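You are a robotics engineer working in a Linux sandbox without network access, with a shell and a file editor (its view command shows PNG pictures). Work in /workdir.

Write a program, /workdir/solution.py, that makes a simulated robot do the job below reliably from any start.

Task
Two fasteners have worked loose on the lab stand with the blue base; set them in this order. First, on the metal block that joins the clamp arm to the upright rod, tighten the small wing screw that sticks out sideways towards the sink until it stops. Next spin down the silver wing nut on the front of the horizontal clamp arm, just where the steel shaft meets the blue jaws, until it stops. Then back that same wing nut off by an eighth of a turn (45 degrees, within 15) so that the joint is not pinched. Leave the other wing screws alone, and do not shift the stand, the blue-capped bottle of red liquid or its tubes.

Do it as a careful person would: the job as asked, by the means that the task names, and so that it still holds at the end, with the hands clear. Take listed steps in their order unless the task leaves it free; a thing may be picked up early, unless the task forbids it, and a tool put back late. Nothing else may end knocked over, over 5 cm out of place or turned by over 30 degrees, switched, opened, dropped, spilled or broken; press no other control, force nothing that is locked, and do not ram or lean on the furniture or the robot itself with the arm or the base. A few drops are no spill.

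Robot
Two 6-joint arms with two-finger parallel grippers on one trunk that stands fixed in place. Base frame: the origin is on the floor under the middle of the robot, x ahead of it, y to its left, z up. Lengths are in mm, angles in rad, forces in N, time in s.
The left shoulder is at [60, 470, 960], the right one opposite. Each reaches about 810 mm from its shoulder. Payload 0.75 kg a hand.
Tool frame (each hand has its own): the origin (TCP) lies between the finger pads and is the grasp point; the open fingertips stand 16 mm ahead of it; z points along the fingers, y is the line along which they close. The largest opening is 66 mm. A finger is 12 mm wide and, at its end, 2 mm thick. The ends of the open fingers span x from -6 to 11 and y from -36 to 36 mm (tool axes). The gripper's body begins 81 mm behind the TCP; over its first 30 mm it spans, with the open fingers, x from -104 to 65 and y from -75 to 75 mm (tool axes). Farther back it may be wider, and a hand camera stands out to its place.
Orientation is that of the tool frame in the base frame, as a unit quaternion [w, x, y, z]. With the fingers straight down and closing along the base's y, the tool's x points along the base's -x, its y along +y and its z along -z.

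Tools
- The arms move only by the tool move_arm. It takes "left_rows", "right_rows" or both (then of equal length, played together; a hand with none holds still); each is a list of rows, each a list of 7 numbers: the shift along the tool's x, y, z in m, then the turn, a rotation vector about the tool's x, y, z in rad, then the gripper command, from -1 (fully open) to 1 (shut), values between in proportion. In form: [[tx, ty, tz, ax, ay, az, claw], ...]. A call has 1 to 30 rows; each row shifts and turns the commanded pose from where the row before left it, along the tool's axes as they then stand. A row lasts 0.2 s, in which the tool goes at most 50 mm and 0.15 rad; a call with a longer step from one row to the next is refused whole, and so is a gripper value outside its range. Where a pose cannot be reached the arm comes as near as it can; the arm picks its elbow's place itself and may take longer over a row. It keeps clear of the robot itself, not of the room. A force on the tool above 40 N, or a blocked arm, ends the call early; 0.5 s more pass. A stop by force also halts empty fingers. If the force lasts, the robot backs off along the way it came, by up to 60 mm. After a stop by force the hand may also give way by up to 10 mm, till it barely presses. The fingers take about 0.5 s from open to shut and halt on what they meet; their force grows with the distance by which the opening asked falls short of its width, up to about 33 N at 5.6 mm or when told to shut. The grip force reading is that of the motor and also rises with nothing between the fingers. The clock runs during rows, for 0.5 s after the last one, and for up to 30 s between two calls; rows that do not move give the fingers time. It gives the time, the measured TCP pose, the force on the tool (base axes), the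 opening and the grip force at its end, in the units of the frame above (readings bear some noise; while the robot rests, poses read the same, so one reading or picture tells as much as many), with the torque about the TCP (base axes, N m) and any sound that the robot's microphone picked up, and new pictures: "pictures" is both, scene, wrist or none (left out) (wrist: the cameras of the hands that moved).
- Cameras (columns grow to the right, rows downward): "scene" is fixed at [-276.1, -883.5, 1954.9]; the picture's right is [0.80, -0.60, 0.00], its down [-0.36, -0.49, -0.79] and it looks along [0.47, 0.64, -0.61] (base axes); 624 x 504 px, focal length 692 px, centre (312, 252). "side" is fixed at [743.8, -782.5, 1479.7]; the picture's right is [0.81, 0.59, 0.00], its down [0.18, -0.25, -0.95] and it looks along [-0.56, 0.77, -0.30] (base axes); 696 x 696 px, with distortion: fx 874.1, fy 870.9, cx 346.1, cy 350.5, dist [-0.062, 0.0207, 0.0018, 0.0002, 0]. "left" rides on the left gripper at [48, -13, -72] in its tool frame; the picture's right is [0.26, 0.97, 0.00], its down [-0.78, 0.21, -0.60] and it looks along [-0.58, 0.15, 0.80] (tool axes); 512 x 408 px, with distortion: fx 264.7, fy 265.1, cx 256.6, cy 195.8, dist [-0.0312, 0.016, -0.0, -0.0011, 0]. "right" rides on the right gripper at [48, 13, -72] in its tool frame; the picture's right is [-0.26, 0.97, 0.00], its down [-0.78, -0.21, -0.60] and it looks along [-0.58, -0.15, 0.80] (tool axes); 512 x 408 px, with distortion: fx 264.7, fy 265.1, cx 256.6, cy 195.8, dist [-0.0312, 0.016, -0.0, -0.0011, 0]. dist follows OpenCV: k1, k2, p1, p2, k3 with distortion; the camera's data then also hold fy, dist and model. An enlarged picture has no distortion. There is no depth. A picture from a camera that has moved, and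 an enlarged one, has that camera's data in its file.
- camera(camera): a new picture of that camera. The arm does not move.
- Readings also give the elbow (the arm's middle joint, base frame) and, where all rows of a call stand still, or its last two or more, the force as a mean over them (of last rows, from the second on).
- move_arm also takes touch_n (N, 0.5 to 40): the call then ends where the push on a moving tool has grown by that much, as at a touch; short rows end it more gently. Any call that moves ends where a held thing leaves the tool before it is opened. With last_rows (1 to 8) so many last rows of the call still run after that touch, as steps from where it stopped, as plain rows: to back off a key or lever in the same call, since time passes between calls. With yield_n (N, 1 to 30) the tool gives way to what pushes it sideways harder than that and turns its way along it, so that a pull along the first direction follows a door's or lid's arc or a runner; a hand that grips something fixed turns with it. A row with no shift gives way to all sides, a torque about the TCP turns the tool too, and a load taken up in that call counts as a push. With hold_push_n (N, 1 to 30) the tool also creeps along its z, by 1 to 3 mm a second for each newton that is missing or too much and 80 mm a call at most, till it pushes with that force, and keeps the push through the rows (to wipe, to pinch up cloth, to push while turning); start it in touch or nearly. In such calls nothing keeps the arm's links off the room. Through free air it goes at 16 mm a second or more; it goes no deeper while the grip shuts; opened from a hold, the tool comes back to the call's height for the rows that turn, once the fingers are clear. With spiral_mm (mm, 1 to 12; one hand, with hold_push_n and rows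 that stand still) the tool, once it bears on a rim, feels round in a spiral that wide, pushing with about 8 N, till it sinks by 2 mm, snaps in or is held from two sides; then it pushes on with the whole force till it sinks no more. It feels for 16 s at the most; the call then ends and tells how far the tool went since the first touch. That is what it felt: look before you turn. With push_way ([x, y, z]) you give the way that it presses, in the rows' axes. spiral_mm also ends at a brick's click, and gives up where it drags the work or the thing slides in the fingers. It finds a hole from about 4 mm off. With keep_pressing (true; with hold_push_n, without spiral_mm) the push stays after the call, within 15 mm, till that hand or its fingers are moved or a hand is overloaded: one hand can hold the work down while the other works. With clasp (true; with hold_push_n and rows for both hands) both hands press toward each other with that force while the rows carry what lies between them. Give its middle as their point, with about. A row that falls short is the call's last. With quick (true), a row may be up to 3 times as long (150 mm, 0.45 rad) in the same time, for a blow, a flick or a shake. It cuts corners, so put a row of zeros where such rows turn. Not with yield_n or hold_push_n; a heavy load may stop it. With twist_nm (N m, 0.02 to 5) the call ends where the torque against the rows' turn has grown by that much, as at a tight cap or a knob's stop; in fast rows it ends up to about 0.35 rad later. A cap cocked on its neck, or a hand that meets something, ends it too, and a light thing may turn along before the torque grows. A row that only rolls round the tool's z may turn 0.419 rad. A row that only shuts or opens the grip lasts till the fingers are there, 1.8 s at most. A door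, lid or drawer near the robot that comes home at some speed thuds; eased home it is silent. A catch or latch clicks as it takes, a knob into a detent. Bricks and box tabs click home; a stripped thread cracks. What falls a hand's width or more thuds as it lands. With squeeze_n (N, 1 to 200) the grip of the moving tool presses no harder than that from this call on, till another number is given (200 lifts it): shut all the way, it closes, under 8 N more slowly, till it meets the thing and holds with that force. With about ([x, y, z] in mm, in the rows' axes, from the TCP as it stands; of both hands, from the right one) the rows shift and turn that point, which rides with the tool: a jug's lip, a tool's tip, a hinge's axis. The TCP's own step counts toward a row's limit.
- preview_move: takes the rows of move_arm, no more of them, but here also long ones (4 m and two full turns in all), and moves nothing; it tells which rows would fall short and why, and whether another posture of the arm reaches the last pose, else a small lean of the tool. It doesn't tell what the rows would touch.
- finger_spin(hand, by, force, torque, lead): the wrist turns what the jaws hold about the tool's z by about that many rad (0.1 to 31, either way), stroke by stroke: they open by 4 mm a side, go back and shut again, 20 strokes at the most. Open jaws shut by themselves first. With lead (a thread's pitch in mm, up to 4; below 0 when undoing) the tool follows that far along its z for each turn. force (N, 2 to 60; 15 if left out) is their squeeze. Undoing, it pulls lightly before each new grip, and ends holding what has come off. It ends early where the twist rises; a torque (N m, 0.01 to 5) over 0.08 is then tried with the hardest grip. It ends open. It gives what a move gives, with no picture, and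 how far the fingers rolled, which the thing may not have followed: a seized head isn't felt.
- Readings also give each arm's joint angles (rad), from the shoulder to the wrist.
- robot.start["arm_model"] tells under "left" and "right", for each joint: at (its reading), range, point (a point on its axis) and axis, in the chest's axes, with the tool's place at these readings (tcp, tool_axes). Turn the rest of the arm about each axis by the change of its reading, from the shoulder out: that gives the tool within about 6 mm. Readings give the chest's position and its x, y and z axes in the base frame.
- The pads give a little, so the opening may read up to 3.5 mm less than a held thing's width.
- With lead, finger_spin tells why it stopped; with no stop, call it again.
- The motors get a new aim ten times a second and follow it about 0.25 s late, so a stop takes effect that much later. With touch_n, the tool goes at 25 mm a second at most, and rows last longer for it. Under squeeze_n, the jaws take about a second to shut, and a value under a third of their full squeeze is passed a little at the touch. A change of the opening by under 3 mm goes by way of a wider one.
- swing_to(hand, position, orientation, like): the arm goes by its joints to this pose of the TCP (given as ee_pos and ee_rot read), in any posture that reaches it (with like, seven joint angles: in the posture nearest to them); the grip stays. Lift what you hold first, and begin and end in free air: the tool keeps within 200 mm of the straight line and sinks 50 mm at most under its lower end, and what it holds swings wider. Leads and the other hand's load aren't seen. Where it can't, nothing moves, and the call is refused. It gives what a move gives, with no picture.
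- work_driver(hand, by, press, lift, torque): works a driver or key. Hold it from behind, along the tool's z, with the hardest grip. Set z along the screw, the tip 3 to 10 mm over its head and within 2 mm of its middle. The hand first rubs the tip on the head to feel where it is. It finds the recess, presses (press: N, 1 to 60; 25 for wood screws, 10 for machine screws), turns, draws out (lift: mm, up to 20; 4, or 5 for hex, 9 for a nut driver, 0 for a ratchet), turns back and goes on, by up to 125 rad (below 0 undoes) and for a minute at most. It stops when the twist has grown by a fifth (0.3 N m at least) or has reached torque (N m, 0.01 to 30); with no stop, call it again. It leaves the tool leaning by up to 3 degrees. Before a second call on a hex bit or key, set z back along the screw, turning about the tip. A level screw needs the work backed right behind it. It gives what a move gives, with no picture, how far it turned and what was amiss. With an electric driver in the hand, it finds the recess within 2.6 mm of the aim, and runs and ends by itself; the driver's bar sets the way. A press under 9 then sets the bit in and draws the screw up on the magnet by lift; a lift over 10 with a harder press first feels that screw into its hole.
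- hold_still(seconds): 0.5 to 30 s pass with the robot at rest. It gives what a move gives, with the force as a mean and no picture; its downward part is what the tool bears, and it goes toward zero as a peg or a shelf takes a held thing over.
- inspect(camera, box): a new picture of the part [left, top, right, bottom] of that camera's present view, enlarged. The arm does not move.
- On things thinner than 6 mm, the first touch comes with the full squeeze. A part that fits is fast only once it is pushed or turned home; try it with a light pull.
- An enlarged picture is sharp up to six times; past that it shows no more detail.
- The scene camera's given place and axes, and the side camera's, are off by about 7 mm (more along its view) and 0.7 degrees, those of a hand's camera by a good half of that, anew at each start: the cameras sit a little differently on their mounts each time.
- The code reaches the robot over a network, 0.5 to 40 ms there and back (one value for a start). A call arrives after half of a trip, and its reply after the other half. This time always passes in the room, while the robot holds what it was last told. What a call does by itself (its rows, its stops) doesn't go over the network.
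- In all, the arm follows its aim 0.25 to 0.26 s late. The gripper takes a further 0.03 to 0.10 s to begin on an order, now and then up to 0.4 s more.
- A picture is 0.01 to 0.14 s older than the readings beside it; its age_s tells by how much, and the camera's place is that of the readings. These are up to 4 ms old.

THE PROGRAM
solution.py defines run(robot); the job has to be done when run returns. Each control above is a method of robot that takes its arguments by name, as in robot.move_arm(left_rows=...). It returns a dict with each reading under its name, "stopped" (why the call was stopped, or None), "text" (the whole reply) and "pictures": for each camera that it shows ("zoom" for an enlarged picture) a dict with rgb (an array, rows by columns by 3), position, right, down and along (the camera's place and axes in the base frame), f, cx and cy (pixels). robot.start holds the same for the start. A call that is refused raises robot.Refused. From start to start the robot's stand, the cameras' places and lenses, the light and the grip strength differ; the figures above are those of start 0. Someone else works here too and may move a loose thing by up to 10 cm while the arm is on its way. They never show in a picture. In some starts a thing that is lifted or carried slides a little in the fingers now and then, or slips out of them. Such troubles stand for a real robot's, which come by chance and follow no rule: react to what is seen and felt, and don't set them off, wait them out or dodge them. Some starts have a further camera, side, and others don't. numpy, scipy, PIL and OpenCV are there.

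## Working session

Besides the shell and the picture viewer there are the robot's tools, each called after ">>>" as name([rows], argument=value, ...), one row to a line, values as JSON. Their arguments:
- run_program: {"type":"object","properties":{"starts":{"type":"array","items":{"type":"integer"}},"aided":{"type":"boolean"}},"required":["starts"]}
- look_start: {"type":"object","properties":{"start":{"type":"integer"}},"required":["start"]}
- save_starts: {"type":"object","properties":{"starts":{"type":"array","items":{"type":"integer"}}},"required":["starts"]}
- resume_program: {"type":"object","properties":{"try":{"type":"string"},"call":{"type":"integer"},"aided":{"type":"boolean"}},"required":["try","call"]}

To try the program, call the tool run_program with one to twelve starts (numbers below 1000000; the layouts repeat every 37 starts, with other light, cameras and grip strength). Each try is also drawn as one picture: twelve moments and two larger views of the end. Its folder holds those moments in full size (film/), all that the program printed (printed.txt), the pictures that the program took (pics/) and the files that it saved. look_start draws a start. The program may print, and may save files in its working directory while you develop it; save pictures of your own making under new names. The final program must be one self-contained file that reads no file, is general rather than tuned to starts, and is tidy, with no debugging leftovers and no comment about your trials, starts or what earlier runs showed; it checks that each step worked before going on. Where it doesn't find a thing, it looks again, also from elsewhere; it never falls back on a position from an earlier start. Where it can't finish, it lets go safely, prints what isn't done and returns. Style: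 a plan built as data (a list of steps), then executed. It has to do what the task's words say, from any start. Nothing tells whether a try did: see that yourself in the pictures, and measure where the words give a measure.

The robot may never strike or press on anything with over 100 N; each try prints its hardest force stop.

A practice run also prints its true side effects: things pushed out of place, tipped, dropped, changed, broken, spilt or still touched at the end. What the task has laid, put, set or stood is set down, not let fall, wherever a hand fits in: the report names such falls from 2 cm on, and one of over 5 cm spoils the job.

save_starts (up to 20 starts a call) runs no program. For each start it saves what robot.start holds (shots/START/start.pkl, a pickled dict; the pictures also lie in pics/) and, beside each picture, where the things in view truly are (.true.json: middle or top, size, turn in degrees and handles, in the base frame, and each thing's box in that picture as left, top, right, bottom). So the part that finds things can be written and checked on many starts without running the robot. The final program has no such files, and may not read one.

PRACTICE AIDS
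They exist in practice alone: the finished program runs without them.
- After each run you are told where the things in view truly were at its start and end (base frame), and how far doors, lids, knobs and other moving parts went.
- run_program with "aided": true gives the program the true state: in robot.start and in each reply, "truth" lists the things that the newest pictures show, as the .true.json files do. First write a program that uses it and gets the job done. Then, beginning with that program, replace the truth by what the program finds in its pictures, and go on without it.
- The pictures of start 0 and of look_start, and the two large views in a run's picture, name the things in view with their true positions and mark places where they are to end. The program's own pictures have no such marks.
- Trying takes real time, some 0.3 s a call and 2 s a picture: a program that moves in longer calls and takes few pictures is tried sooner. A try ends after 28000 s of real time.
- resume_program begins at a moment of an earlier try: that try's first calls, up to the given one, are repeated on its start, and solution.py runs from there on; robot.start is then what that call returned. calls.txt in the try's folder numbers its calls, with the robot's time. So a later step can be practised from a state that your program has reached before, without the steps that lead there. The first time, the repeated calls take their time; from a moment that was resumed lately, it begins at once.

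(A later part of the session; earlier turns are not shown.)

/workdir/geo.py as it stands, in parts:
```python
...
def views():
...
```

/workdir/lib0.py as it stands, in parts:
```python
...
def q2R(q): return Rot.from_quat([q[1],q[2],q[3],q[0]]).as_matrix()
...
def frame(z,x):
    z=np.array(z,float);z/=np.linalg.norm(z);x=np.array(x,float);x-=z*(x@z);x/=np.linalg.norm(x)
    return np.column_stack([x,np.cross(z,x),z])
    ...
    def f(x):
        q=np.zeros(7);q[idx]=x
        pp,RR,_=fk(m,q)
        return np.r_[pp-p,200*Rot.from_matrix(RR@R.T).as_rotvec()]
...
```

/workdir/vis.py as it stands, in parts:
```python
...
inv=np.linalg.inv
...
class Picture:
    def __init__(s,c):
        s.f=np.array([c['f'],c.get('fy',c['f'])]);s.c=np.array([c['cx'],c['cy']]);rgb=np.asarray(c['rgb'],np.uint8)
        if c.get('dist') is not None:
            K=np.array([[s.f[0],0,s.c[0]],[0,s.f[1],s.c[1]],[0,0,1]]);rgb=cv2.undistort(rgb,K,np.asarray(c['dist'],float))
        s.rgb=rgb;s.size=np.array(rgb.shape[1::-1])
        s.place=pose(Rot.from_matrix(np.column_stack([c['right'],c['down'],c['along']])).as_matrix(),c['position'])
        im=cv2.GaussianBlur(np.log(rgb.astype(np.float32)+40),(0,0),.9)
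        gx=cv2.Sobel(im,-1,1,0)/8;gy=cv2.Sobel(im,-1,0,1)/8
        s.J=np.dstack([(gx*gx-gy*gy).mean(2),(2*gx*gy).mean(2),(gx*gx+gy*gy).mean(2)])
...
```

View /workdir/v/a.png

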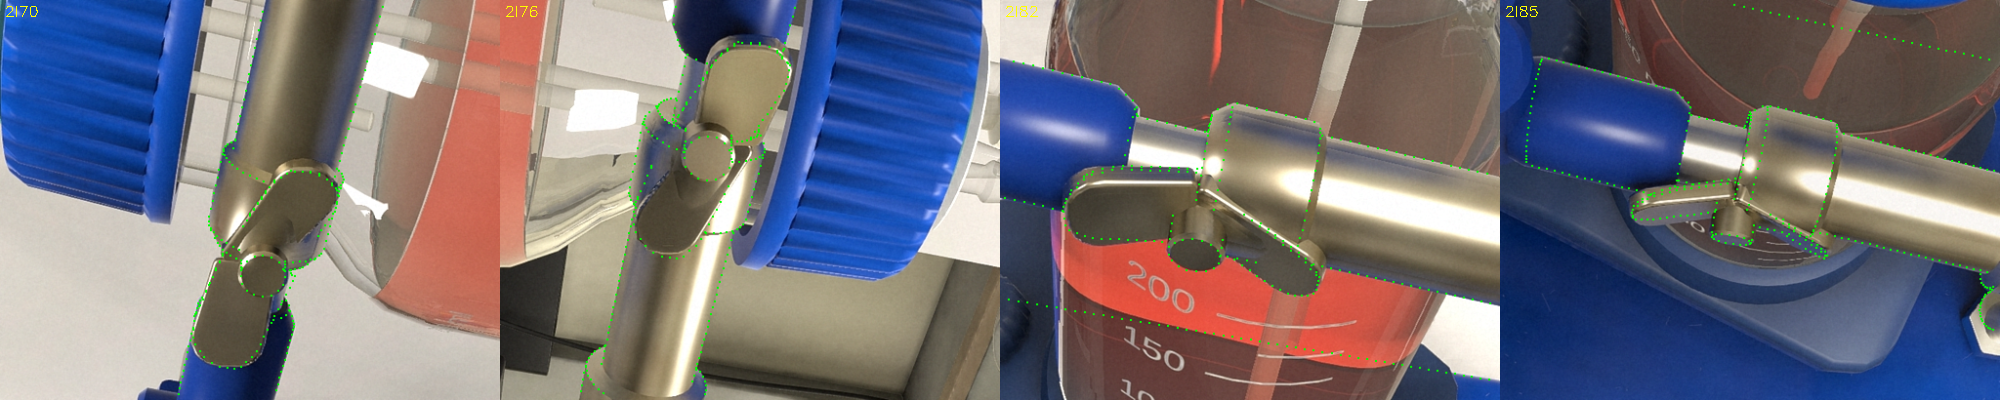

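```bash
cd /workdir; mkdir -p src; cat > src/1_geometry.py <<'E'
"""Tighten the boss head's wing screw, spin down the clamp arm's wing nut, then ease the nut.

Each hand finds the stand by fitting a model of its edges to the hand's own pictures, and steers
its fingertips by that fit, because the arm's readings are too coarse for such small parts.
Lengths are in mm, angles in rad, and poses are 4 x 4 matrices.
"""
from dataclasses import dataclass
from itertools import product

import cv2
import numpy as np
from numpy.linalg import inv, norm
from scipy.spatial import ConvexHull
from scipy.spatial.transform import Rotation

DEG = np.pi / 180
X, Y, Z = np.eye(3)


class Failure(Exception):
    """A step could not be done, or could not be confirmed."""


# ---------------------------------------------------------------- geometry

def unit(v):
    v = np.asarray(v, float)
    return v / np.maximum(norm(v, axis=-1, keepdims=True), 1e-9)


def pose(axes, origin):
    matrix = np.eye(4)
    matrix[:3, :3], matrix[:3, 3] = axes, origin
    return matrix


def shift(by):
    return pose(np.eye(3), by)


def turn(by, about=(0, 0, 0)):
    """The turn by a rotation vector about a point."""
    axes = Rotation.from_rotvec(by).as_matrix()
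    return pose(axes, about - axes @ about)


def turn_of(matrix):
    return Rotation.from_matrix(matrix[:3, :3]).as_rotvec()


def aimed(origin, z, x=Z):
    """The pose whose z axis is as given and whose x axis is as near to x as can be."""
    z = unit(z)
    y = unit(np.cross(z, x))
    return pose(np.column_stack([np.cross(y, z), y, z]), origin)


def apply(matrix, points):
    return np.asarray(points, float) @ matrix[:3, :3].T + matrix[:3, 3]


def half_turns(angle, low=-np.pi / 2):
    """The angle, changed by half turns so that it lies within a half turn above low."""
    return (angle - low) % np.pi + low


def steps_to(limit, step):
    return np.arange(-(limit // step), limit // step + 1) * step


# ---------------------------------------------------------------- models

@dataclass
class Shape:
    """Convex solids: their bounding planes, and samples of their edges.

    Each sample holds a point, the edge's direction and the normals of the two faces beside it.
    """
    edges: np.ndarray
    planes: list

    def __add__(self, other):
        return Shape(np.concatenate([self.edges, other.edges]), self.planes + other.planes)

    def placed(self, matrix):
        edges = (self.edges.reshape(-1, 3) @ matrix[:3, :3].T).reshape(-1, 4, 3)
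        edges[:, 0] += matrix[:3, 3]
        back = inv(matrix)
        return Shape(edges, [planes @ back for planes in self.planes])

    def where(self, test):
        """The same solids, with only those edge samples whose x, y and z pass the test."""
        return Shape(self.edges[test(*self.edges[:, 0].T)], self.planes)

    def hides(self, points, margin):
        """Which points the solids, grown by the margin, hide from an eye at the origin."""
        hidden = np.zeros(len(points), bool)
        for planes in self.planes:
            rate = points @ planes[:, :3].T + 1e-9
            cut = (margin - planes[:, 3]) / rate
            enter, leave = np.where(rate < 0, cut, 0).max(1), np.where(rate > 0, cut, 1).min(1)
            hidden |= enter < leave
        return hidden

    def outline(self, picture, cover=None, gap=3.0):
        """The edge points that show in the picture, their normals there, and their weights."""
        point, _, first, second = self.edges.transpose(1, 0, 2)
        facing = [(point * normal).sum(1) < 0 for normal in (first, second)]
        rim = facing[0] != facing[1]
        crease = facing[0] & facing[1] & ((first * second).sum(1) < 0.85)
        keep = (rim | crease) & (point[:, 2] > 15)
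        point, along, weight = point[keep], self.edges[keep, 1], np.where(rim[keep], 1.0, 0.6)
        pixel = picture.project(point)
        along = picture.project(point + 0.1 * along) - pixel
        keep = picture.holds(pixel, 4) & (norm(along, axis=1) * point[:, 2] > 0.02 * picture.f[0])
        keep[keep] = ~self.hides(point[keep], -0.08)
        if cover is not None:
            keep[keep] = ~cover.hides(point[keep], 0.8)
        point, pixel, along, weight = point[keep], pixel[keep], unit(along[keep]), weight[keep]
        cell = np.column_stack([pixel // gap, np.arctan2(along[:, 1], along[:, 0]) % np.pi // 0.8])
        keep = np.unique(cell, axis=0, return_index=True)[1]
        return point[keep], along[keep, ::-1] * [-1, 1], weight[keep]


def solid(corners, spacing=1.0):
    """The convex solid with these corners."""
    corners = np.asarray(corners, float)
    hull = ConvexHull(corners)
    edges = []
    for face, (triangle, neighbours) in enumerate(zip(hull.simplices, hull.neighbors)):
        for opposite, other in enumerate(neighbours):
            first, second = hull.equations[[face, other], :3]
            if other > face and first @ second < 0.9995:
                a, b = corners[np.delete(triangle, opposite)]
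                count = int(np.clip(round(norm(b - a) / spacing), 1, 200))
                along = unit(b - a)
                edges += [(a + (b - a) * (k + 0.5) / count, along, first, second)
                          for k in range(count)]
    return Shape(np.array(edges), [np.unique(hull.equations.round(5), axis=0)])


def barrel(origin, axis, *profile):
    """A round solid; the profile lists (distance along the axis, radius)."""
    ring = np.arange(24) * np.pi / 12
    corners = [(r * np.cos(a), r * np.sin(a), t) for t, r in profile for a in ring]
    return solid(apply(aimed(origin, axis, X), corners))


def stand_model():
    """The stand's fixed parts. The origin is on the rod at the boss; y runs along the clamp arm."""
    rod, arm = ((0, 0, 0), Z), ((-19.2, 0, -1.45), (0.039, 1, 0.018))
    base = solid([(side * x, y, z) for side in (-1, 1) for z in (-173, -161)
                  for x, y in ((61, -18.7), (70, -10), (70, 243.5), (61, 252.5))])
    base = base.where(lambda x, y, z: (x < -20) | (y < 20))
    boss = (barrel(*rod, (-15.2, 10.4), (-12.4, 12.9), (12, 12.9), (14.8, 10.4))
            + barrel((-19.6, 0, -1.6), Y, (-14.5, 7.9), (-12.3, 10.1), (11.9, 10.1), (14.1, 7.9))
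            + barrel((-19.6, 0, 0), Z, (0, 5.5), (12, 5.5))
            + barrel((0, 0, 0), Y, (-13.2, 6.05), (-5, 6.05))
            + barrel((0, 0, 0), Y, (-28, 2.3), (-10, 2.3)))
    shaft = (barrel(*arm, (-29.95, 4.15), (100, 4.15))
             + barrel(*arm, (40.8, 8.5), (49.95, 8.5))
             + barrel(*arm, (45, 6.4), (80, 6.4))
             + barrel(*arm, (76.05, 7.5), (85.25, 7.5), (87.1, 6.2)))
    blue_neck = barrel(*arm, (94.85, 5.3), (97.2, 6.5), (114, 6.5)).where(lambda x, y, z: y < 112)
    return base + barrel(*rod, (-148, 5.9), (326, 5.9)) + boss + shaft + blue_neck


def screw_model():
    """The wing screw's head: its paddle lies along x, and z runs from its end into the boss."""
    rim = ((10.45, 0), (12.4, 2.4), (12.55, 4.3), (11.7, 6.3), (5.95, 13.65))
    paddle = solid([(side * x, y, z) for side in (-1, 1) for y in (-1.35, 1.35) for x, z in rim], 0.6)
    return paddle + barrel((0, 0, 0), Z, (7.3, 4.7), (14.55, 4.7))


def nut_model():
    """The wing nut: its twisted wings lie along x, and z runs from the stud's end into the arm."""
    rim = ((0, 4.5), (10.15, 4.25), (12.7, 3.2), (13.75, 0.65))
    wing = solid([(x, side * y, z - 0.374 * x - 0.27 * side * y * -1)
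                  for side in (-1, 1) for z in (5.8, 7.1) for x, y in rim], 0.6)
    return wing + wing.placed(turn(np.pi * Z)) + barrel((0, 0, 0), Z, (0, 2.7), (7.8, 2.7))


FINGERTIP = 16.0


def finger_model(opening, length):
    """The last stretch of both fingers, in the tool frame."""
    corners = [(x, opening / 2 + y, FINGERTIP - back) for back in (0, length)
               for x in (-1.6 - 0.346 * back, 8.3 + 0.2 * back)
               for y in (-0.1 + 0.093 * back, 1.55 + 0.44 * back)]
    both = solid(corners) + solid(np.multiply(corners, (1, -1, 1)))
    return both.where(lambda x, y, z: z > FINGERTIP - length + 0.2)


E
sed -i 's/z - 0.374 \* x - 0.27 \* side \* y \* -1/z - 0.374 * x + 0.27 * side * y/' src/1_geometry.py
cat > src/2_vision.py <<'E'
# ---------------------------------------------------------------- vision

class Picture:
    """A camera's picture, freed of distortion, with the strength and slant of its edges."""

    def __init__(self, data):
        self.f = np.array([data["f"], data.get("fy", data["f"])])
        self.centre = np.array([data["cx"], data["cy"]])
        self.rgb = np.asarray(data["rgb"], np.uint8)
        if data.get("dist") is not None:
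            lens = np.array([[self.f[0], 0, data["cx"]], [0, self.f[1], data["cy"]], [0, 0, 1]])
            self.rgb = cv2.undistort(self.rgb, lens, np.asarray(data["dist"], float))
        self.size = np.array(self.rgb.shape[1::-1])
        self.place = aimed(data["position"], data["along"], data["right"])
        level = cv2.GaussianBlur(np.log(self.rgb.astype(np.float32) + 40), (0, 0), 0.9)
        gx, gy = cv2.Sobel(level, -1, 1, 0) / 8, cv2.Sobel(level, -1, 0, 1) / 8
        self.slopes = np.dstack([(gx * gx - gy * gy).mean(2), (2 * gx * gy).mean(2),
                                 (gx * gx + gy * gy).mean(2)])

    def project(self, points):
        return points[..., :2] / np.maximum(points[..., 2:], 1.0) * self.f + self.centre

    def holds(self, pixels, border):
        return ((pixels > border) & (pixels < self.size - 1 - border)).all(-1)

    def sample(self, layers, points):
        """The layers' values where the points show; zero outside the picture."""
        pixels = self.project(points).astype(np.float32)
        return cv2.remap(layers, pixels, None, cv2.INTER_NEAREST)

    def match(self, points, normals, reach):
        """For each outline point: the way to the edges near it, their pull, and how well one fits."""
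        ways = steps_to(2.5 * reach + 1, 0.5)
        line = (self.project(points)[:, None] + ways[:, None] * normals[:, None]).astype(np.float32)
        slopes = cv2.remap(self.slopes, line, None, cv2.INTER_CUBIC)
        nx, ny = normals[:, :1], normals[:, 1:]
        across = slopes[..., 0] * (nx * nx - ny * ny) + slopes[..., 1] * 2 * nx * ny
        total = np.maximum(slopes[..., 2], 1e-9)
        slope = np.sqrt(np.maximum(across + total, 0) / 2)
        before, at, after = slope[:, :-2], slope[:, 1:-1], slope[:, 2:]
        strength = at ** 2 / (at ** 2 + 0.015 ** 2) * (0.6 + 0.4 * np.tanh(at / 0.08))
        parallel = np.clip(2.5 * (across / total)[:, 1:-1] - 1.3, 0, 1)
        bend = np.maximum(2 * at - before - after, 1e-9)
        way = ways[1:-1] + 0.25 * np.clip((after - before) / bend, -1, 1)
        vote = (at >= before) * (at > after) * strength * parallel * np.exp(-0.5 * (way / reach) ** 2)
        votes = vote.sum(1)
        return (vote * way).sum(1) / (votes + 1e-9), votes / (votes + 0.25), vote.max(1)


def refine(views, place, slack=0.04, reaches=((5, 4, 3), (2.2, 1.6, 1.2), (1.2, 1, 1, 1))):
    """Fit a pose in the camera's frame to views, each a (picture, shape, cover).

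    The slack is how far it is expected to turn. Gives the pose and the share of edges that fit.
    """
    first, quality = place, 0.0
    stiffness = np.repeat([10.0, slack], 3) ** -2
    for stage in reaches:
        outlines = [(picture, *shape.placed(place).outline(picture, cover))
                    for picture, shape, cover in views]
        outlines = [outline for outline in outlines if len(outline[1]) >= 20]
        if not outlines:
            return place, 0.0
        back = inv(place)
        middle = np.concatenate([outline[1] for outline in outlines]).mean(0)
        for reach in stage:
            normal = np.diag(stiffness)
            pull = -stiffness * np.r_[0, 0, 0, turn_of(place @ inv(first))]
            shares = []
            for picture, points, normals, weights in outlines:
                points = apply(place @ back, points)
                way, trust, fit = picture.match(points, normals, reach)
                scaled = normals * picture.f / points[:, 2:]
                rate = np.column_stack([scaled, -(scaled * points[:, :2]).sum(1) / points[:, 2]])
                rate = np.hstack([rate, np.cross(points - middle, rate)])
                weighted = rate.T * (trust * weights / (2 * reach) ** 2)
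                normal, pull = normal + weighted @ rate, pull + weighted @ way
                shares.append(np.average(fit, weights=weights))
            step = np.linalg.solve(normal, pull)
            place, quality = shift(step[:3]) @ turn(step[3:], middle) @ place, np.mean(shares)
    return place, quality


def search(view, place, focus, span, depth, rolls=(0,), count=4):
    """The poses around this one at which the shape's outline best runs along the picture's edges."""
    picture, shape, cover = view
    points, normals, weights = shape.placed(place).outline(picture, cover, gap=6.0)
    if len(points) < 20:
        return [place]
    focus = apply(place, focus)
    axes = aimed(focus, focus, X)[:3, :3]
    blur = max(2.0, 0.6 * picture.f[0] / focus[2])
    step = 1.6 * blur * focus[2] / picture.f[0]
    slant = picture.slopes[..., :2] / (picture.slopes[..., 2:] + 0.03 ** 2)
    slant = cv2.GaussianBlur(slant, (0, 0), blur)
    side = steps_to(span, step)
    sideways = np.array(list(product(side, side, [0]))) @ axes.T
    found = []
    for roll, farther in product(rolls, steps_to(depth, 4 * step)):
        move = shift(farther * axes[:, 2]) @ turn(roll * axes[:, 2])
        angle = 2 * (np.arctan2(normals[:, 1], normals[:, 0]) + roll)
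        wanted = np.column_stack([np.cos(angle), np.sin(angle)]) * weights[:, None]
        seen = picture.sample(slant, apply(move, points) + sideways[:, None])
        score = (seen.reshape(len(sideways), -1) @ wanted.ravel()).reshape(len(side), -1)
        peaks = (score >= cv2.dilate(score, np.ones((3, 3)))) & (score >= 0.7 * score.max())
        found += [(score.flat[k], shift(sideways[k]) @ move @ place) for k in np.flatnonzero(peaks)]
    found.sort(key=lambda entry: -entry[0])
    return [entry[1] for entry in found[:count]] or [place]


def colour_marks():
    """Points on and beside the stand, with weights: above zero where it is blue, else below."""
    groups = [(1.0, product((-58, -42, -26), range(0, 240, 20), [-156])),
              (0.3, product((-20, 20, 40, 55), [-8], [-156])),
              (0.6, product([-15], range(100, 145, 5), [1])),
              (-0.6, product([-86], range(-20, 250, 20), [-175])),
              (-0.6, product(range(-70, 71, 20), [-40], [-175])),
              (-0.3, product([-18], range(-30, 31, 10), [0])),
              (-0.3, product([-15], range(100, 145, 10), (-24, 24)))]
    groups = [(weight, np.array(list(points), float)) for weight, points in groups]
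    return (np.concatenate([points for _, points in groups]),
            np.concatenate([np.full(len(points), weight / len(points)) for weight, points in groups]))


def blueness(picture, cover):
    """A layer that is 1 on blue, -1 on other colours and 0 where the fingers are in the way."""
    red, green, blue = cv2.split(cv2.GaussianBlur(picture.rgb.astype(np.float32), (0, 0), 1))
    layer = np.clip(((blue - np.maximum(red, green)) / (blue + 20) - 0.25) * 8, -1, 1)
    for side in np.array_split(cover.edges[:, 0], 2):
        pixels = picture.project(side[side[:, 2] > 15]).astype(np.int32)
        cv2.fillConvexPoly(layer, cv2.convexHull(pixels), 0)
    return cv2.GaussianBlur(layer, (0, 0), 2.5)


def spot_stand(view, camera):
    """Search the whole reach for the stand, by its blue parts first and then by its edges."""
    picture, _, cover = view
    layer, (marks, weights) = blueness(picture, cover), colour_marks()
    floor = np.array(list(product(range(300, 750, 10), range(-300, 300, 10), [0])), float)
    rough = []
    for yaw, height in product(steps_to(0.3, 0.1), range(950, 1210, 10)):
        stand = shift(height * Z) @ turn(yaw * Z)
        points = apply(inv(camera) @ stand, marks) + (floor @ camera[:3, :3])[:, None]
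        score = picture.sample(layer, points) @ weights
        rough.append((score.max() - 0.3 * abs(yaw), shift(floor[score.argmax()]) @ stand))
    tried, fits = [], []
    for _, stand in sorted(rough, key=lambda entry: -entry[0]):
        if len(tried) < 5 and all(norm(apply(stand, marks) - other, axis=1).max() > 25 for other in tried):
            tried.append(apply(stand, marks))
            guesses = search(view, inv(camera) @ stand, (0, 40, -40), 24, 20, (-0.06, 0, 0.06), 3)
            fits += [refine([view], guess, 0.06) for guess in guesses]
    fits = [(place, quality) for place, quality in fits
            if picture.sample(layer, apply(place, marks)[None])[0] @ weights > 0.4 * abs(weights).sum()]
    if not fits:
        return None, 0.0
    return refine([view], max(fits, key=lambda fit: fit[1])[0])


def wing_angle(picture, wings, seat, stand, cover, angles):
    """The angle about the seat's z axis at which the wings fit the picture best, and how well."""
    blank = stand.where(lambda x, y, z: np.zeros(len(x), bool))

    def fit(angle, reach):
        shape = wings.placed(seat @ turn(angle * Z)) + blank
        points, normals, weights = shape.outline(picture, cover)
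        if len(points) < 15:
            return 0.0
        return np.average(picture.match(points, normals, reach)[2], weights=weights)

    best = max(angles, key=lambda angle: fit(angle, 2.5))
    near = best + steps_to(5.5 * DEG, DEG)
    fits = np.array([fit(angle, 1.5) for angle in near])
    return np.average(near, weights=np.exp(60 * fits)), fits.max()


E
cat > test_vis.py <<'E'
exec(open('src/1_geometry.py').read()+open('src/2_vision.py').read())
import pickle,time,re,os,sys
from lib0 import q2R
import geo
np.set_printoptions(precision=2,suppress=True,linewidth=200)
t=time.time();ST=stand_model();SC=screw_model();NU=nut_model();print('models',time.time()-t,len(ST.edges))
SS=aimed((0,-40,0),Y);SN=aimed((-26.05,86.6,.25),X)
FT=pickle.load(open('fing.pkl','rb'))[1];GT={G['name']:G for G in pickle.load(open('ba3.pkl','rb'))[1]}
bad=0;E=[]
for st in sorted(int(x) for x in os.listdir('shots')):
    s=pickle.load(open(f'shots/{st}/start.pkl','rb'))
    for h in('left','right'):
        pic=Picture(s['pictures'][h]);T0=inv(pic.place)@pose(q2R(s[h+'_ee_rot']),s[h+'_ee_pos']);view=(pic,finger_model(66,40),None)
        T,q=max((refine([view],g,.003) for g in search(view,T0,(3,0,10),12,22)),key=lambda f:f[1])
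        E.append([*(apply(T,(3,0,16))-apply(FT[f'{st}{h}'],(3,0,16))),q])
E=np.array(E);print('fingers',E.mean(0),E.std(0),np.abs(E).max(0),E[:,3].min())
for v in geo.views():
    if v['tag'] in('scene','side'): continue
    cover=finger_model(66,78).placed(FT[re.match(r'\d+',v['name']).group()+v['hand']]);pic=Picture(v['cam'])
    if v['tag'] in('survey','midup'):
        t=time.time();T,q=spot_stand((pic,ST,cover),pic.place)
        print(v['name'],round(q,2),round(time.time()-t,1),None if T is None else ((pic.place@T)[:3,3]-geo.stand(v['S'])[:3,3],turn_of(pic.place@T)/DEG,(T[:3,3]-GT[v['name']]['T'][:3,3]) if v['name'] in GT else ''))
    elif v['name'] in GT and v['tag'] in('nearz','turnz'):
        T=GT[v['name']]['T'];W,S=(SC,SS) if v['hand']=='right' else (NU,SN);t=time.time()
        a,q=wing_angle(pic,W,T@S,ST.placed(T),cover,np.arange(0,180,4)*DEG);print(v['name'],round(a/DEG,1),round(q,2),round(time.time()-t,1),end='; ')
E
time python3 test_vis.py
```

```text
models 0.23249316215515137 14268
fingers [-0.01  0.02 -0.07  0.83] [0.05 0.03 0.11 0.04] [0.28 0.15 0.63 0.89] 0.705020375864321
0rsurvey 0.54 3.5 (array([ 1.68,  1.7 , -7.85]), array([-3.73, -4.64,  2.58]), array([-0.29,  0.05, -0.98]))
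0rmidup 0.49 3.6 (array([-6.34,  0.84, -6.14]), array([-0.51, -4.91,  3.3 ]), array([ 0.06, -0.23,  0.91]))
0rnearz 129.7 0.59 0.2; 0rturnz 129.9 0.62 0.2; 0lsurvey 0.49 3.3 (array([  4.79,  -8.95, -10.08]), array([0.97, 0.14, 1.58]), array([1.53, 0.7 , 6.13]))
0lmidup 0.47 4.3 (array([-2.97, -5.51, -4.46]), array([ 1.25, -0.29,  1.2 ]), array([ 0.1 , -0.05,  0.39]))
0lnearz 107.8 0.43 0.2; 0lturnz 104.2 0.62 0.2; 1rsurvey 0.51 4.0 (array([-1.15, -1.38, 13.29]), array([ 0.7 , -0.44,  0.73]), array([ 0.17, -0.13,  0.92]))
1rmidup 0.51 4.2 (array([  5.6 , -10.26,  11.35]), array([ 1.42, -0.36,  0.54]), array([ 0.  , -0.22,  0.6 ]))
1rnearz 130.5 0.56 0.2; 1rturnz 130.7 0.58 0.3; 1lsurvey 0.44 4.0 (array([15.36, -8.23, 27.89]), array([-1.1 , -1.92,  1.7 ]), array([ 1.46, -1.56,  7.87]))
1lmidup 0.44 4.0 (array([ -5.78, -10.04,  21.17]), array([ 0.21, -3.37, -0.16]), array([ 0.39, -0.21,  0.87]))
1lnearz 107.3 0.4 0.2; 1lturnz 104.5 0.57 0.2; 18rsurvey 0.56 3.7 (array([-6.08, 10.45, -2.49]), array([-0.07,  1.52,  1.91]), array([ 0.01, -0.13,  1.38]))
18rmidup 0.53 4.0 (array([-2.83,  3.51,  0.58]), array([0.39, 1.94, 2.31]), array([ 0.03, -0.19,  0.64]))
18rnearz 129.0 0.53 0.2; 18rturnz 129.7 0.64 0.2; 18lsurvey 0.51 3.8 (array([-15.1 , -34.9 ,  -9.89]), array([-0.92,  2.44, -1.73]), array([1.66, 0.67, 3.83]))
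18lmidup 0.46 4.4 (array([-11.56, -19.07,  -7.05]), array([-1.27,  2.44, -1.5 ]), array([ 0.05, -0.08,  0.13]))
18lnearz 107.1 0.42 0.2; 18lturnz 104.0 0.61 0.2; 5rsurvey 0.52 3.3 (array([  9.79, -24.58, -11.52]), array([-4.29, -3.82, -0.88]), array([0.09, 0.02, 1.05]))
5rmidup 0.51 3.1 (array([ -3.15,  -8.84, -14.02]), array([-3.53, -4.37,  0.7 ]), array([  0.76,   4.29, -13.68]))
5rnearz 129.2 0.58 0.1; 5rturnz 129.3 0.61 0.1; 5lsurvey 0.47 2.7 (array([ 16.72,  41.54, -35.76]), array([0.42, 4.91, 5.27]), '')
5lmidup 0.5 2.7 (array([ 25.11,  46.86, -19.62]), array([-0.42,  4.07,  7.27]), '')
real	1m18.233s
user	1m26.578s
sys	0m2.368s
```

```bash
cd /workdir; python3 - <<'E'
s=open('src/1_geometry.py').read()
old=s[s.index("def stand_model"):s.index("    boss = (")]
new='''def base_model():
    """The stand's blue base, without its rear edges, which other things hide."""
    rings = ((-173, 0), (-163, 0), (-159, 1.2), (-156, 4), (-154.3, 9), (-154, 14))
    base = solid([(side * (x - inset), y + inset * np.sign(100 - y), z)
                  for side in (-1, 1) for z, inset in rings
                  for x, y in ((61, -19), (70.5, -10), (70.5, 243.5), (61, 252.5))])
    return base.where(lambda x, y, z: (x < -20) | (y < 20))


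def clamp_model():
    """The rod, boss and clamp arm. The origin is on the rod at the boss; y runs along the arm."""
    rod, arm = ((0, 0, 0), Z), ((-19.2, 0, -1.45), (0.039, 1, 0.018))
'''
s=s.replace(old,new).replace("return base + barrel(*rod","return barrel(*rod")
open('src/1_geometry.py','w').write(s)
E
cat > src/3_arm.py <<'E'
# ---------------------------------------------------------------- the arm

WIDEST = 66.0
ALL_JOINTS = [0, 1, 3, 4, 5, 6]
FINE_JOINTS = [0, 4, 5, 6]
# For each joint: how far it sags, how far friction keeps it behind its aim, and what miss is let pass.
SAG = np.array([0, 10, 0, 6, 0, 0, 0]) / 1000
LAG = np.array([2.5, 17, 0, 8, 4, 4, 2]) / 1000
CLOSE = np.array([0.6, 4, 1, 4, 1.2, 1.2, 8]) / 1000


class Arm:
    """One arm: keeps track of its commanded pose, and makes up for the friction of its joints."""

    def __init__(self, robot, side):
        self.robot, self.side, self.reply = robot, side, robot.start
        self.links = robot.start["arm_model"][side]
        self.chest = pose(np.transpose(robot.start["chest axes"]), robot.start["chest position"])
        self.home = self.joints()
        self.aim = self.tool()
        self.opening = WIDEST

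    def read(self, name):
        return np.array(self.reply[f"{self.side}_{name}"], float)

    def forward(self, joints):
        """The tool's pose at these joint angles, and its shift and turn for each joint's turn."""
        links, place, axes, points = self.links, self.chest, [], []
        for axis, point, angle in zip(links["axis"], links["point"], joints - links["at"]):
            axes.append(place[:3, :3] @ unit(axis))
            points.append(apply(place, point))
            place = place @ turn(unit(axis) * angle, point)
        place = place @ aimed(links["tcp"], links["tool_axes"][2], links["tool_axes"][0])
        return place, np.hstack([np.cross(axes, place[:3, 3] - points), axes]).T

    def joints(self):
        """The joint angles, sharpened by the finer reading of the tool's position."""
        joints = self.read("joint angles")
        place, rates = self.forward(joints)
        return joints + np.linalg.pinv(rates[:3]) @ (self.read("ee_pos") - place[:3, 3])

    def tool(self):
        return self.forward(self.joints())[0]

    def solve(self, goal, free=ALL_JOINTS):
        """Joint angles that put the fingertips and the roll where the goal has them, moving only
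        the free joints; the lean follows as far as those allow."""
        joints = self.joints()
        for _ in range(12):
            place, rates = self.forward(joints)
            tips = FINGERTIP * place[:3, 2]
            weight = np.diag([1, 1, 100]) @ place[:3, :3].T
            miss = np.r_[apply(goal, FINGERTIP * Z) - place[:3, 3] - tips,
                         weight @ turn_of(goal @ inv(place))]
            rates = np.vstack([rates[:3] + np.cross(rates[3:].T, tips).T, weight @ rates[3:]])
            step = np.linalg.lstsq(rates[:, free], miss, rcond=None)[0]
            joints[free] += step / max(1.0, abs(step).max() / 0.5)
        low, high = np.transpose(self.links["range"])
        if norm(miss[:3]) > 1 or (joints < low - 0.01).any() or (joints > high + 0.01).any():
            raise Failure(f"the {self.side} arm cannot reach there")
        return joints

    def play(self, poses, **options):
        """Command the poses, one a row."""
        for first in range(0, len(poses), 30):
            rows, aim = [], self.aim
            for goal in poses[first:first + 30]:
                step, aim = inv(aim) @ goal, goal
                rows.append(np.r_[step[:3, 3] / 1000, turn_of(step), 1 - 2 * self.opening / WIDEST])
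            self.reply = self.robot.move_arm(**{f"{self.side}_rows": np.array(rows).tolist()}, **options)
            self.aim = aim
            if self.reply["stopped"]:
                self.aim = self.tool()
                raise Failure(f"the {self.side} arm was stopped: {self.reply['stopped']}")

    def line(self, goal, stride=20.0, twist=0.12):
        """The poses on the straight way from the present aim to the goal."""
        way, spin = goal[:3, 3] - self.aim[:3, 3], turn_of(inv(self.aim) @ goal)
        count = int(max(norm(way) / stride, norm(spin) / twist)) + 1
        return [shift(way * k / count) @ self.aim @ turn(spin * k / count) for k in range(1, count + 1)]

    def move(self, goal):
        """Go straight to the goal, to within about a centimetre."""
        aim = self.forward(self.solve(goal) - SAG)[0]
        self.play(self.line(aim) + [aim])

    def settle(self, goal, free=ALL_JOINTS, tries=3):
        """Go a short way exactly: lead each joint by its friction, then take the lead away."""
        wanted, lag = self.solve(goal, free), LAG.copy()
        for _ in range(tries):
            joints = self.joints()
            way = np.sign(wanted - joints) * (abs(wanted - joints) > CLOSE) * np.isin(range(7), free)
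            if not way.any():
                return
            rest = np.where(way != 0, wanted, joints) - SAG
            lead = self.forward(rest + way * lag)[0]
            self.play(self.line(lead, 4.0, 0.05) + [lead, lead, self.forward(rest)[0]])
            lag = np.clip(lag + 0.6 * way * (wanted - self.joints()), 0.3 * LAG, 2.5 * LAG)

    def swing(self, goal, posture):
        x, y, z, w = Rotation.from_matrix(goal[:3, :3]).as_quat().tolist()
        self.reply = self.robot.swing_to(hand=self.side, position=goal[:3, 3].tolist(),
                                         orientation=[w, x, y, z], like=[float(a) for a in posture])
        self.aim = goal
        if self.reply["stopped"]:
            self.aim = self.tool()
            raise Failure(f"the {self.side} arm was stopped: {self.reply['stopped']}")

    def set_fingers(self, opening, rows=3, **options):
        self.opening = opening
        self.play([self.aim] * rows, **options)


E
cat > src/4_hand.py <<'E'
# ---------------------------------------------------------------- the hand and its camera

@dataclass
class Fastener:
    """A wing screw or nut, and how a hand works it. Angles run clockwise as the hand sees them."""
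    name: str
    side: str
    seat: np.ndarray
    wings: Shape
    across: float
    offset: float
    depth: float
    opening: float
    rolls: tuple
    posture: tuple
    angle: float = None


class Hand(Arm):
    def __init__(self, robot, fastener):
        super().__init__(robot, fastener.side)
        self.fastener = fastener
        self.clamp = clamp_model()
        self.whole = self.clamp + base_model()
        self.mount = None
        self.stand = None

    def photo(self):
        return Picture(self.robot.camera(camera=self.side)["pictures"][self.side])

    def close_up(self, wide, point, share=0.4):
        size = wide.size * share
        corner = np.clip(wide.project(point) - size / 2, 0, wide.size - size)
        box = np.r_[corner, corner + size].astype(int).tolist()
        return Picture(self.robot.inspect(camera=self.side, box=box)["pictures"]["zoom"])

    def fingers(self, length):
        return finger_model(float(self.read("gripper_width")), length)

    def calibrate(self):
        wide = self.photo()
        views = [(wide, self.fingers(40), None)]
        guesses = search(views[0], inv(wide.place) @ self.tool(), FINGERTIP * Z, 14, 26)
        mount, _ = max((refine(views, guess, 0.003) for guess in guesses), key=lambda fit: fit[1])
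        for opening in (44.0, 12.0):
            self.set_fingers(opening)
            views.append((self.close_up(wide, apply(mount, 10 * Z)), self.fingers(40), None))
        self.set_fingers(WIDEST)
        self.mount, quality = refine(views, mount, 0.005)
        return quality

    def survey(self):
        wide = self.photo()
        camera = self.tool() @ inv(self.mount)
        place, quality = spot_stand((wide, self.whole, self.fingers(78).placed(self.mount)), camera)
        if quality > 0.33:
            self.stand = camera @ place
        return quality

    def look(self, span, close=True, angles=None):
        part = self.fastener
        camera = self.tool() @ inv(self.mount)
        place, cover = inv(camera) @ self.stand, self.fingers(78).placed(self.mount)
        shape = self.clamp if close else self.whole
        if part.angle is not None:
            shape = shape + part.wings.placed(part.seat @ turn(part.angle * Z))
        views = [(self.photo(), shape, cover)]
        if close:
            views.append((self.close_up(views[0][0], (place @ part.seat)[:3, 3]), shape, cover))
        guesses = search(views[-1], place, part.seat[:3, 3], span, span)
        place, quality = max((refine(views, guess, 0.02) for guess in [place] + guesses),
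                             key=lambda fit: fit[1])
        self.stand = camera @ place
        fit = 0
        if angles is not None:
            part.angle, fit = wing_angle(views[-1][0], part.wings, place @ part.seat,
                                         self.clamp.placed(place), cover, angles)
        self.last = views, place, quality, fit
        return quality

    def at(self, depth, roll, lower=0.0):
        part = self.fastener
        return (self.stand @ part.seat @ turn(roll * Z)
                @ shift((-part.offset - lower, 0, depth - FINGERTIP)))

    def placing(self):
        tool = inv(self.stand @ self.fastener.seat) @ self.tool()
        return apply(tool, (self.fastener.offset, 0, FINGERTIP)), np.arctan2(tool[1, 0], tool[0, 0])


def fasteners():
    screw = Fastener("wing screw", "right", aimed((0, -40, 0), Y), screw_model(), 0, 0, 5.5, 20,
                     (20 * DEG, 215 * DEG), (0.2, -0.6, 0, 2.2, -1.55, -0.9, -1.6))
    nut = Fastener("wing nut", "left", aimed((-26.05, 86.6, 0.25), X), nut_model(), 90 * DEG, 2, 3, 36,
                   (-60 * DEG, 150 * DEG), (1.6, 0, 0, 1.8, -1.6, 1.55, -1.3))
    return screw, nut
E
cat > dbg.py <<'E'

import pickle
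np.set_printoptions(precision=2,suppress=True,linewidth=200)
_n=[0];_KEEP=[]
def overlay(views,place):
    ims=[]
    for pic,shape,cover in views:
        im=pic.rgb[:,:,::-1].copy();P,_,_=shape.placed(place).outline(pic,cover,4)
        for p in pic.project(P): im[int(round(p[1])),int(round(p[0]))]=(0,255,0)
        ims.append(cv2.resize(im,(512,408),interpolation=0))
    return np.hstack(ims)
def report(h,tag):
    views,place,q,fit=h.last;_n[0]+=1;p,r=h.placing();part=h.fastener
    tool=inv(h.stand@part.seat)@h.tool()
    print(f'{_n[0]:02d} {tag} t={h.reply["time"]} q={q:.2f} tips',p,f'roll {r/DEG:.1f} lean',tool[:2,2]/DEG,'wing',None if part.angle is None else round(part.angle/DEG,1),f'{fit:.2f}','seat',(h.stand@part.seat)[:3,3],'w',h.read('gripper_width'),'Mz %.2f'%(h.read('moment')@h.tool()[:3,2]))
    if part.angle is not None: views=[(v[0],h.clamp+part.wings.placed(part.seat@turn(part.angle*Z)),v[2]) for v in views]
    cv2.imwrite(f'look{_n[0]:02d}.png',overlay(views,place))
def _settle(self,goal,free=ALL_JOINTS,tries=3,_o=Arm.settle):
    w=self.solve(goal,free);op=self.play
    def play(*a,**k):
        b=(w-self.joints())[ALL_JOINTS]*1000;op(*a,**k);print('      miss',b.round(1),'->',((w-self.joints())[ALL_JOINTS]*1000).round(1))
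    self.play=play
    try: _o(self,goal,free,tries)
    finally: del self.play
E
cat > exp1.py <<'E'
Arm.settle=_settle
def run(robot):
    for part,sv in zip(fasteners(),[aimed((300,-260,1220),(.5,1,0)),aimed((220,110,1200),X)]):
        h=Hand(robot,part);print('cal',h.calibrate(),inv(h.mount)[:3,3])
        h.swing(sv,part.posture);print(h.joints(),'survey',h.survey())
        h.move(h.at(-120,0,-20));h.look(25,False);report(h,'mid')
        h.move(h.at(-45,0));h.look(15,True,np.arange(0,180,4)*DEG);report(h,'near')
        roll=half_turns(part.angle-part.across,part.rolls[0])
        h.opening=part.opening
        h.move(h.at(-30,roll));h.look(10);report(h,'rolled')
        h.settle(h.at(-12,roll));h.look(6);report(h,'standoff')
        for d in (-8,-8,-4,-4,-4):
            h.settle(h.at(d,roll),FINE_JOINTS);h.look(4,True,part.angle+steps_to(13*DEG,4*DEG));report(h,'fine')
        h.move(h.at(-50,roll));h.opening=66;h.move(h.at(-140,0,-60));h.move(sv);h.swing(h.forward(h.home)[0],h.home)
E
cat src/[1-4]*.py dbg.py exp1.py > solution.py
```

```text
(no output)
```

>>> run_program(starts=[5])

```text
start 5: the program ran to its end; ended at 121 s after 99 calls; force stops 0; side effects: none; picture: runs/006_start5/film.png
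truly, at the start (base frame, mm): boss head wing screw middle [449.0, -9.0, 1075.0], turned to 50.0 degrees (shut 0.0, open 180.0); clamp shaft wing nut middle [424.0, 110.0, 1076.0], turned to 100.0 degrees (shut 0.0, open 180.0); green crocodile clip middle [482.0, 297.0, 1131.0], turned -89.0 degrees; pump track shoe middle [434.0, 305.0, 995.0], slid to -0.0 (shut 0.0, open 6.0); flow cell middle [445.0, 253.0, 1086.0], turned -89.0 degrees; tube connector middle [396.0, 371.0, 907.0], turned -53.0 degrees; pump rotor middle [437.0, 306.0, 962.0], turned to -0.0 degrees (shut 0.0, open 360.0); pump speed knob middle [489.0, 283.0, 1041.0], turned to 124.1 degrees (shut 0.0, open 270.0); yellow crocodile clip middle [438.0, 220.0, 1140.0], turned -89.0 degrees; green test lead middle [583.0, 486.0, 1064.0]; sponge middle [450.0, -600.0, 916.0]; peristaltic pump middle [514.0, 330.0, 982.0], turned -73.0 degrees; feed tube middle [369.0, 231.0, 947.0]; tube connector middle [402.0, 172.0, 1069.0], turned 161.0 degrees; return line middle [490.0, 199.0, 1154.0]; clamp jaw middle [456.0, 183.0, 1077.0], turned to 0.0 degrees (shut 0.0, open 8.0)
truly, at the end (base frame, mm): boss head wing screw middle [449.0, -9.0, 1075.0], turned to 50.0 degrees (shut 0.0, open 180.0); clamp shaft wing nut middle [424.0, 110.0, 1076.0], turned to 100.0 degrees (shut 0.0, open 180.0); green crocodile clip middle [482.0, 297.0, 1131.0], turned -89.0 degrees; pump track shoe middle [434.0, 305.0, 995.0], slid to -0.0 (shut 0.0, open 6.0); flow cell middle [445.0, 253.0, 1086.0], turned -89.0 degrees; tube connector middle [396.0, 371.0, 907.0], turned -53.0 degrees; pump rotor middle [437.0, 306.0, 962.0], turned to -0.0 degrees (shut 0.0, open 360.0); green test lead middle [583.0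, 486.0, 1064.0]; yellow crocodile clip middle [438.0, 220.0, 1140.0], turned -89.0 degrees; peristaltic pump middle [514.0, 330.0, 982.0], turned -73.0 degrees; sponge middle [450.0, -600.0, 916.0]; feed tube middle [369.0, 231.0, 947.0]; tube connector middle [402.0, 172.0, 1069.0], turned 161.0 degrees; return line middle [490.0, 199.0, 1154.0]; clamp jaw middle [456.0, 183.0, 1077.0], turned to 0.0 degrees (shut 0.0, open 8.0); used beaker middle [550.0, -370.0, 947.0], turned -90.0 degrees
truly, parts that move: boss head wing screw turns from 0 (shut) to 180 (open) degrees: 50 at the start, 50 to 50 on the way, 50 at the end; clamp shaft wing nut turns from 0 (shut) to 180 (open) degrees: 100 at the start, 100 to 100 on the way, 100 at the end; pump track shoe slides from 0 (shut) to 6 (open) mm: -0 at the start, -0 to -0 on the way, -0 at the end; pump rotor turns from 0 (shut) to 360 (open) degrees: -0 at the start, -0 to -0 on the way, -0 at the end; pump speed knob turns from 0 (shut) to 270 (open) degrees: 124.1 at the start, 124.1 to 124.1 on the way, 124.1 at the end; clamp jaw turns from 0 (shut) to 8 (open) degrees: 0 at the start, 0 to 0 on the way, 0 at the end; stand clamp slides from 0 (shut) to 250 (open) mm: -56.5 at the start, -56.5 to -56.5 on the way, -56.5 at the end; clamp wing screw turns from 0 (shut) to 360 (open) degrees: 0.2 at the start, 0.2 to 0.2 on the way, 0.2 at the end
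-8.86 -47.18] roll 0.8 lean [-0.84  0.42] wing 104.9 0.48 seat [ 438.03  148.32 1060.18] w 66.0 Mz 0.04
12 rolled t=83.3 q=0.52 tips [ -0.07  -5.23 -32.13] roll 14.7 lean [-1.79 -0.18] wing 104.9 0.00 seat [ 437.52  146.62 1060.09] w 36.0 Mz -0.08
      miss [-47.3  39.2 -29.1 -57.3 -23.9  16.7] -> [-0.9 -5.9 -2.8 -4.1  5.8 -1.3]
      miss [-0.9 -5.9 -2.8 -4.1  5.8 -1.3] -> [ 0.6 -5.1 -3.8 -0.6  5.9 -4.3]
      miss [ 0.6 -5.1 -3.8 -0.6  5.9 -4.3] -> [-0.7 -5.4 -2.5 -5.9 -2.2 -2.3]
13 standoff t=89.4 q=0.51 tips [ -5.91  -2.17 -12.39] roll 15.4 lean [-0.4  -0.27] wing 104.9 0.00 seat [ 438.12  145.49 1062.13] w 36.0 Mz 0.08
      miss [-12.    0.    0.  -38.3  -7.4  18.3] -> [ 0.4 -0.7  0.6 -5.   5.1 -2.7]
      miss [ 0.4 -0.7  0.6 -5.   5.1 -2.7] -> [ 0.4 -0.7  0.6 -5.   5.1 -2.7]
      miss [ 0.4 -0.7  0.6 -5.   5.1 -2.7] -> [ 0.7 -1.   0.4 -2.2  3.1 -4.7]
14 fine t=94.2 q=0.51 tips [-1.4  -0.18 -7.93] roll 14.6 lean [0.99 0.68] wing 104.7 0.61 seat [ 438.41  145.14 1062.47] w 36.0 Mz -0.03
      miss [ 0.2  0.   0.  -5.8  3.4 -2.7] -> [ 0.3 -0.2 -0.4 -5.9  3.4 -2.7]
      miss [ 0.3 -0.2 -0.4 -5.9  3.4 -2.7] -> [ 1.  -0.1 -0.2 -1.9  3.3 -4.7]
      miss [ 1.  -0.1 -0.2 -1.9  3.3 -4.7] -> [-1.  -0.1 -1.2 -0.4 -4.  -5.7]
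15 fine t=99.0 q=0.50 tips [ 0.07 -0.79 -8.18] roll 14.7 lean [1.61 0.48] wing 105.0 0.61 seat [ 438.16  144.94 1062.42] w 36.0 Mz 0.04
      miss [-11.2   0.    0.  -10.9 -17.4  -0.6] -> [ 0.6 -0.4  0.3 -2.7  4.  -0.6]
      miss [ 0.6 -0.4  0.3 -2.7  4.  -0.6] -> [ 0.5  0.  -0.8 -2.2  4.2 -0.6]
      miss [ 0.5  0.  -0.8 -2.2  4.2 -0.6] -> [ 0.4 -0.9 -0.7 -2.1  2.7 -2.6]
16 fine t=103.7 q=0.50 tips [-1.8  -0.23 -4.05] roll 14.8 lean [1.04 1.02] wing 104.5 0.60 seat [ 438.41  144.73 1062.94] w 36.0 Mz 0.01
      miss [-0.1  0.   0.  -7.7  3.9  0.9] -> [-0.2 -0.1 -0.9 -6.2  1.6  2.9]
      miss [-0.2 -0.1 -0.9 -6.2  1.6  2.9] -> [ 0.1  0.1 -0.9 -4.3 -0.5  5.9]
      miss [ 0.1  0.1 -0.9 -4.3 -0.5  5.9] -> [ 0.  -0.4 -0.5 -2.   1.9  5.9]
17 fine t=108.4 q=0.49 tips [-0.89 -0.   -4.26] roll 15.3 lean [1.28 1.04] wing 104.7 0.60 seat [ 438.64  144.71 1062.9 ] w 36.0 Mz -0.00
      miss [-0.6  0.   0.  -4.   1.6  8.1] -> [ 0.8  0.6 -1.7 -3.8  0.4 -1.9]
      miss [ 0.8  0.6 -1.7 -3.8  0.4 -1.9] -> [ 0.1  0.4 -1.7 -2.7  0.5 -1.9]
      miss [ 0.1  0.4 -1.7 -2.7  0.5 -1.9] -> [-0.2  0.1 -2.  -3.   0.3 -1.9]
18 fine t=113.0 q=0.50 tips [-1.26 -0.21 -3.85] roll 14.8 lean [1.19 1.02] wing 105.0 0.59 seat [ 438.27  145.1  1063.02] w 36.0 Mz 0.09
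```

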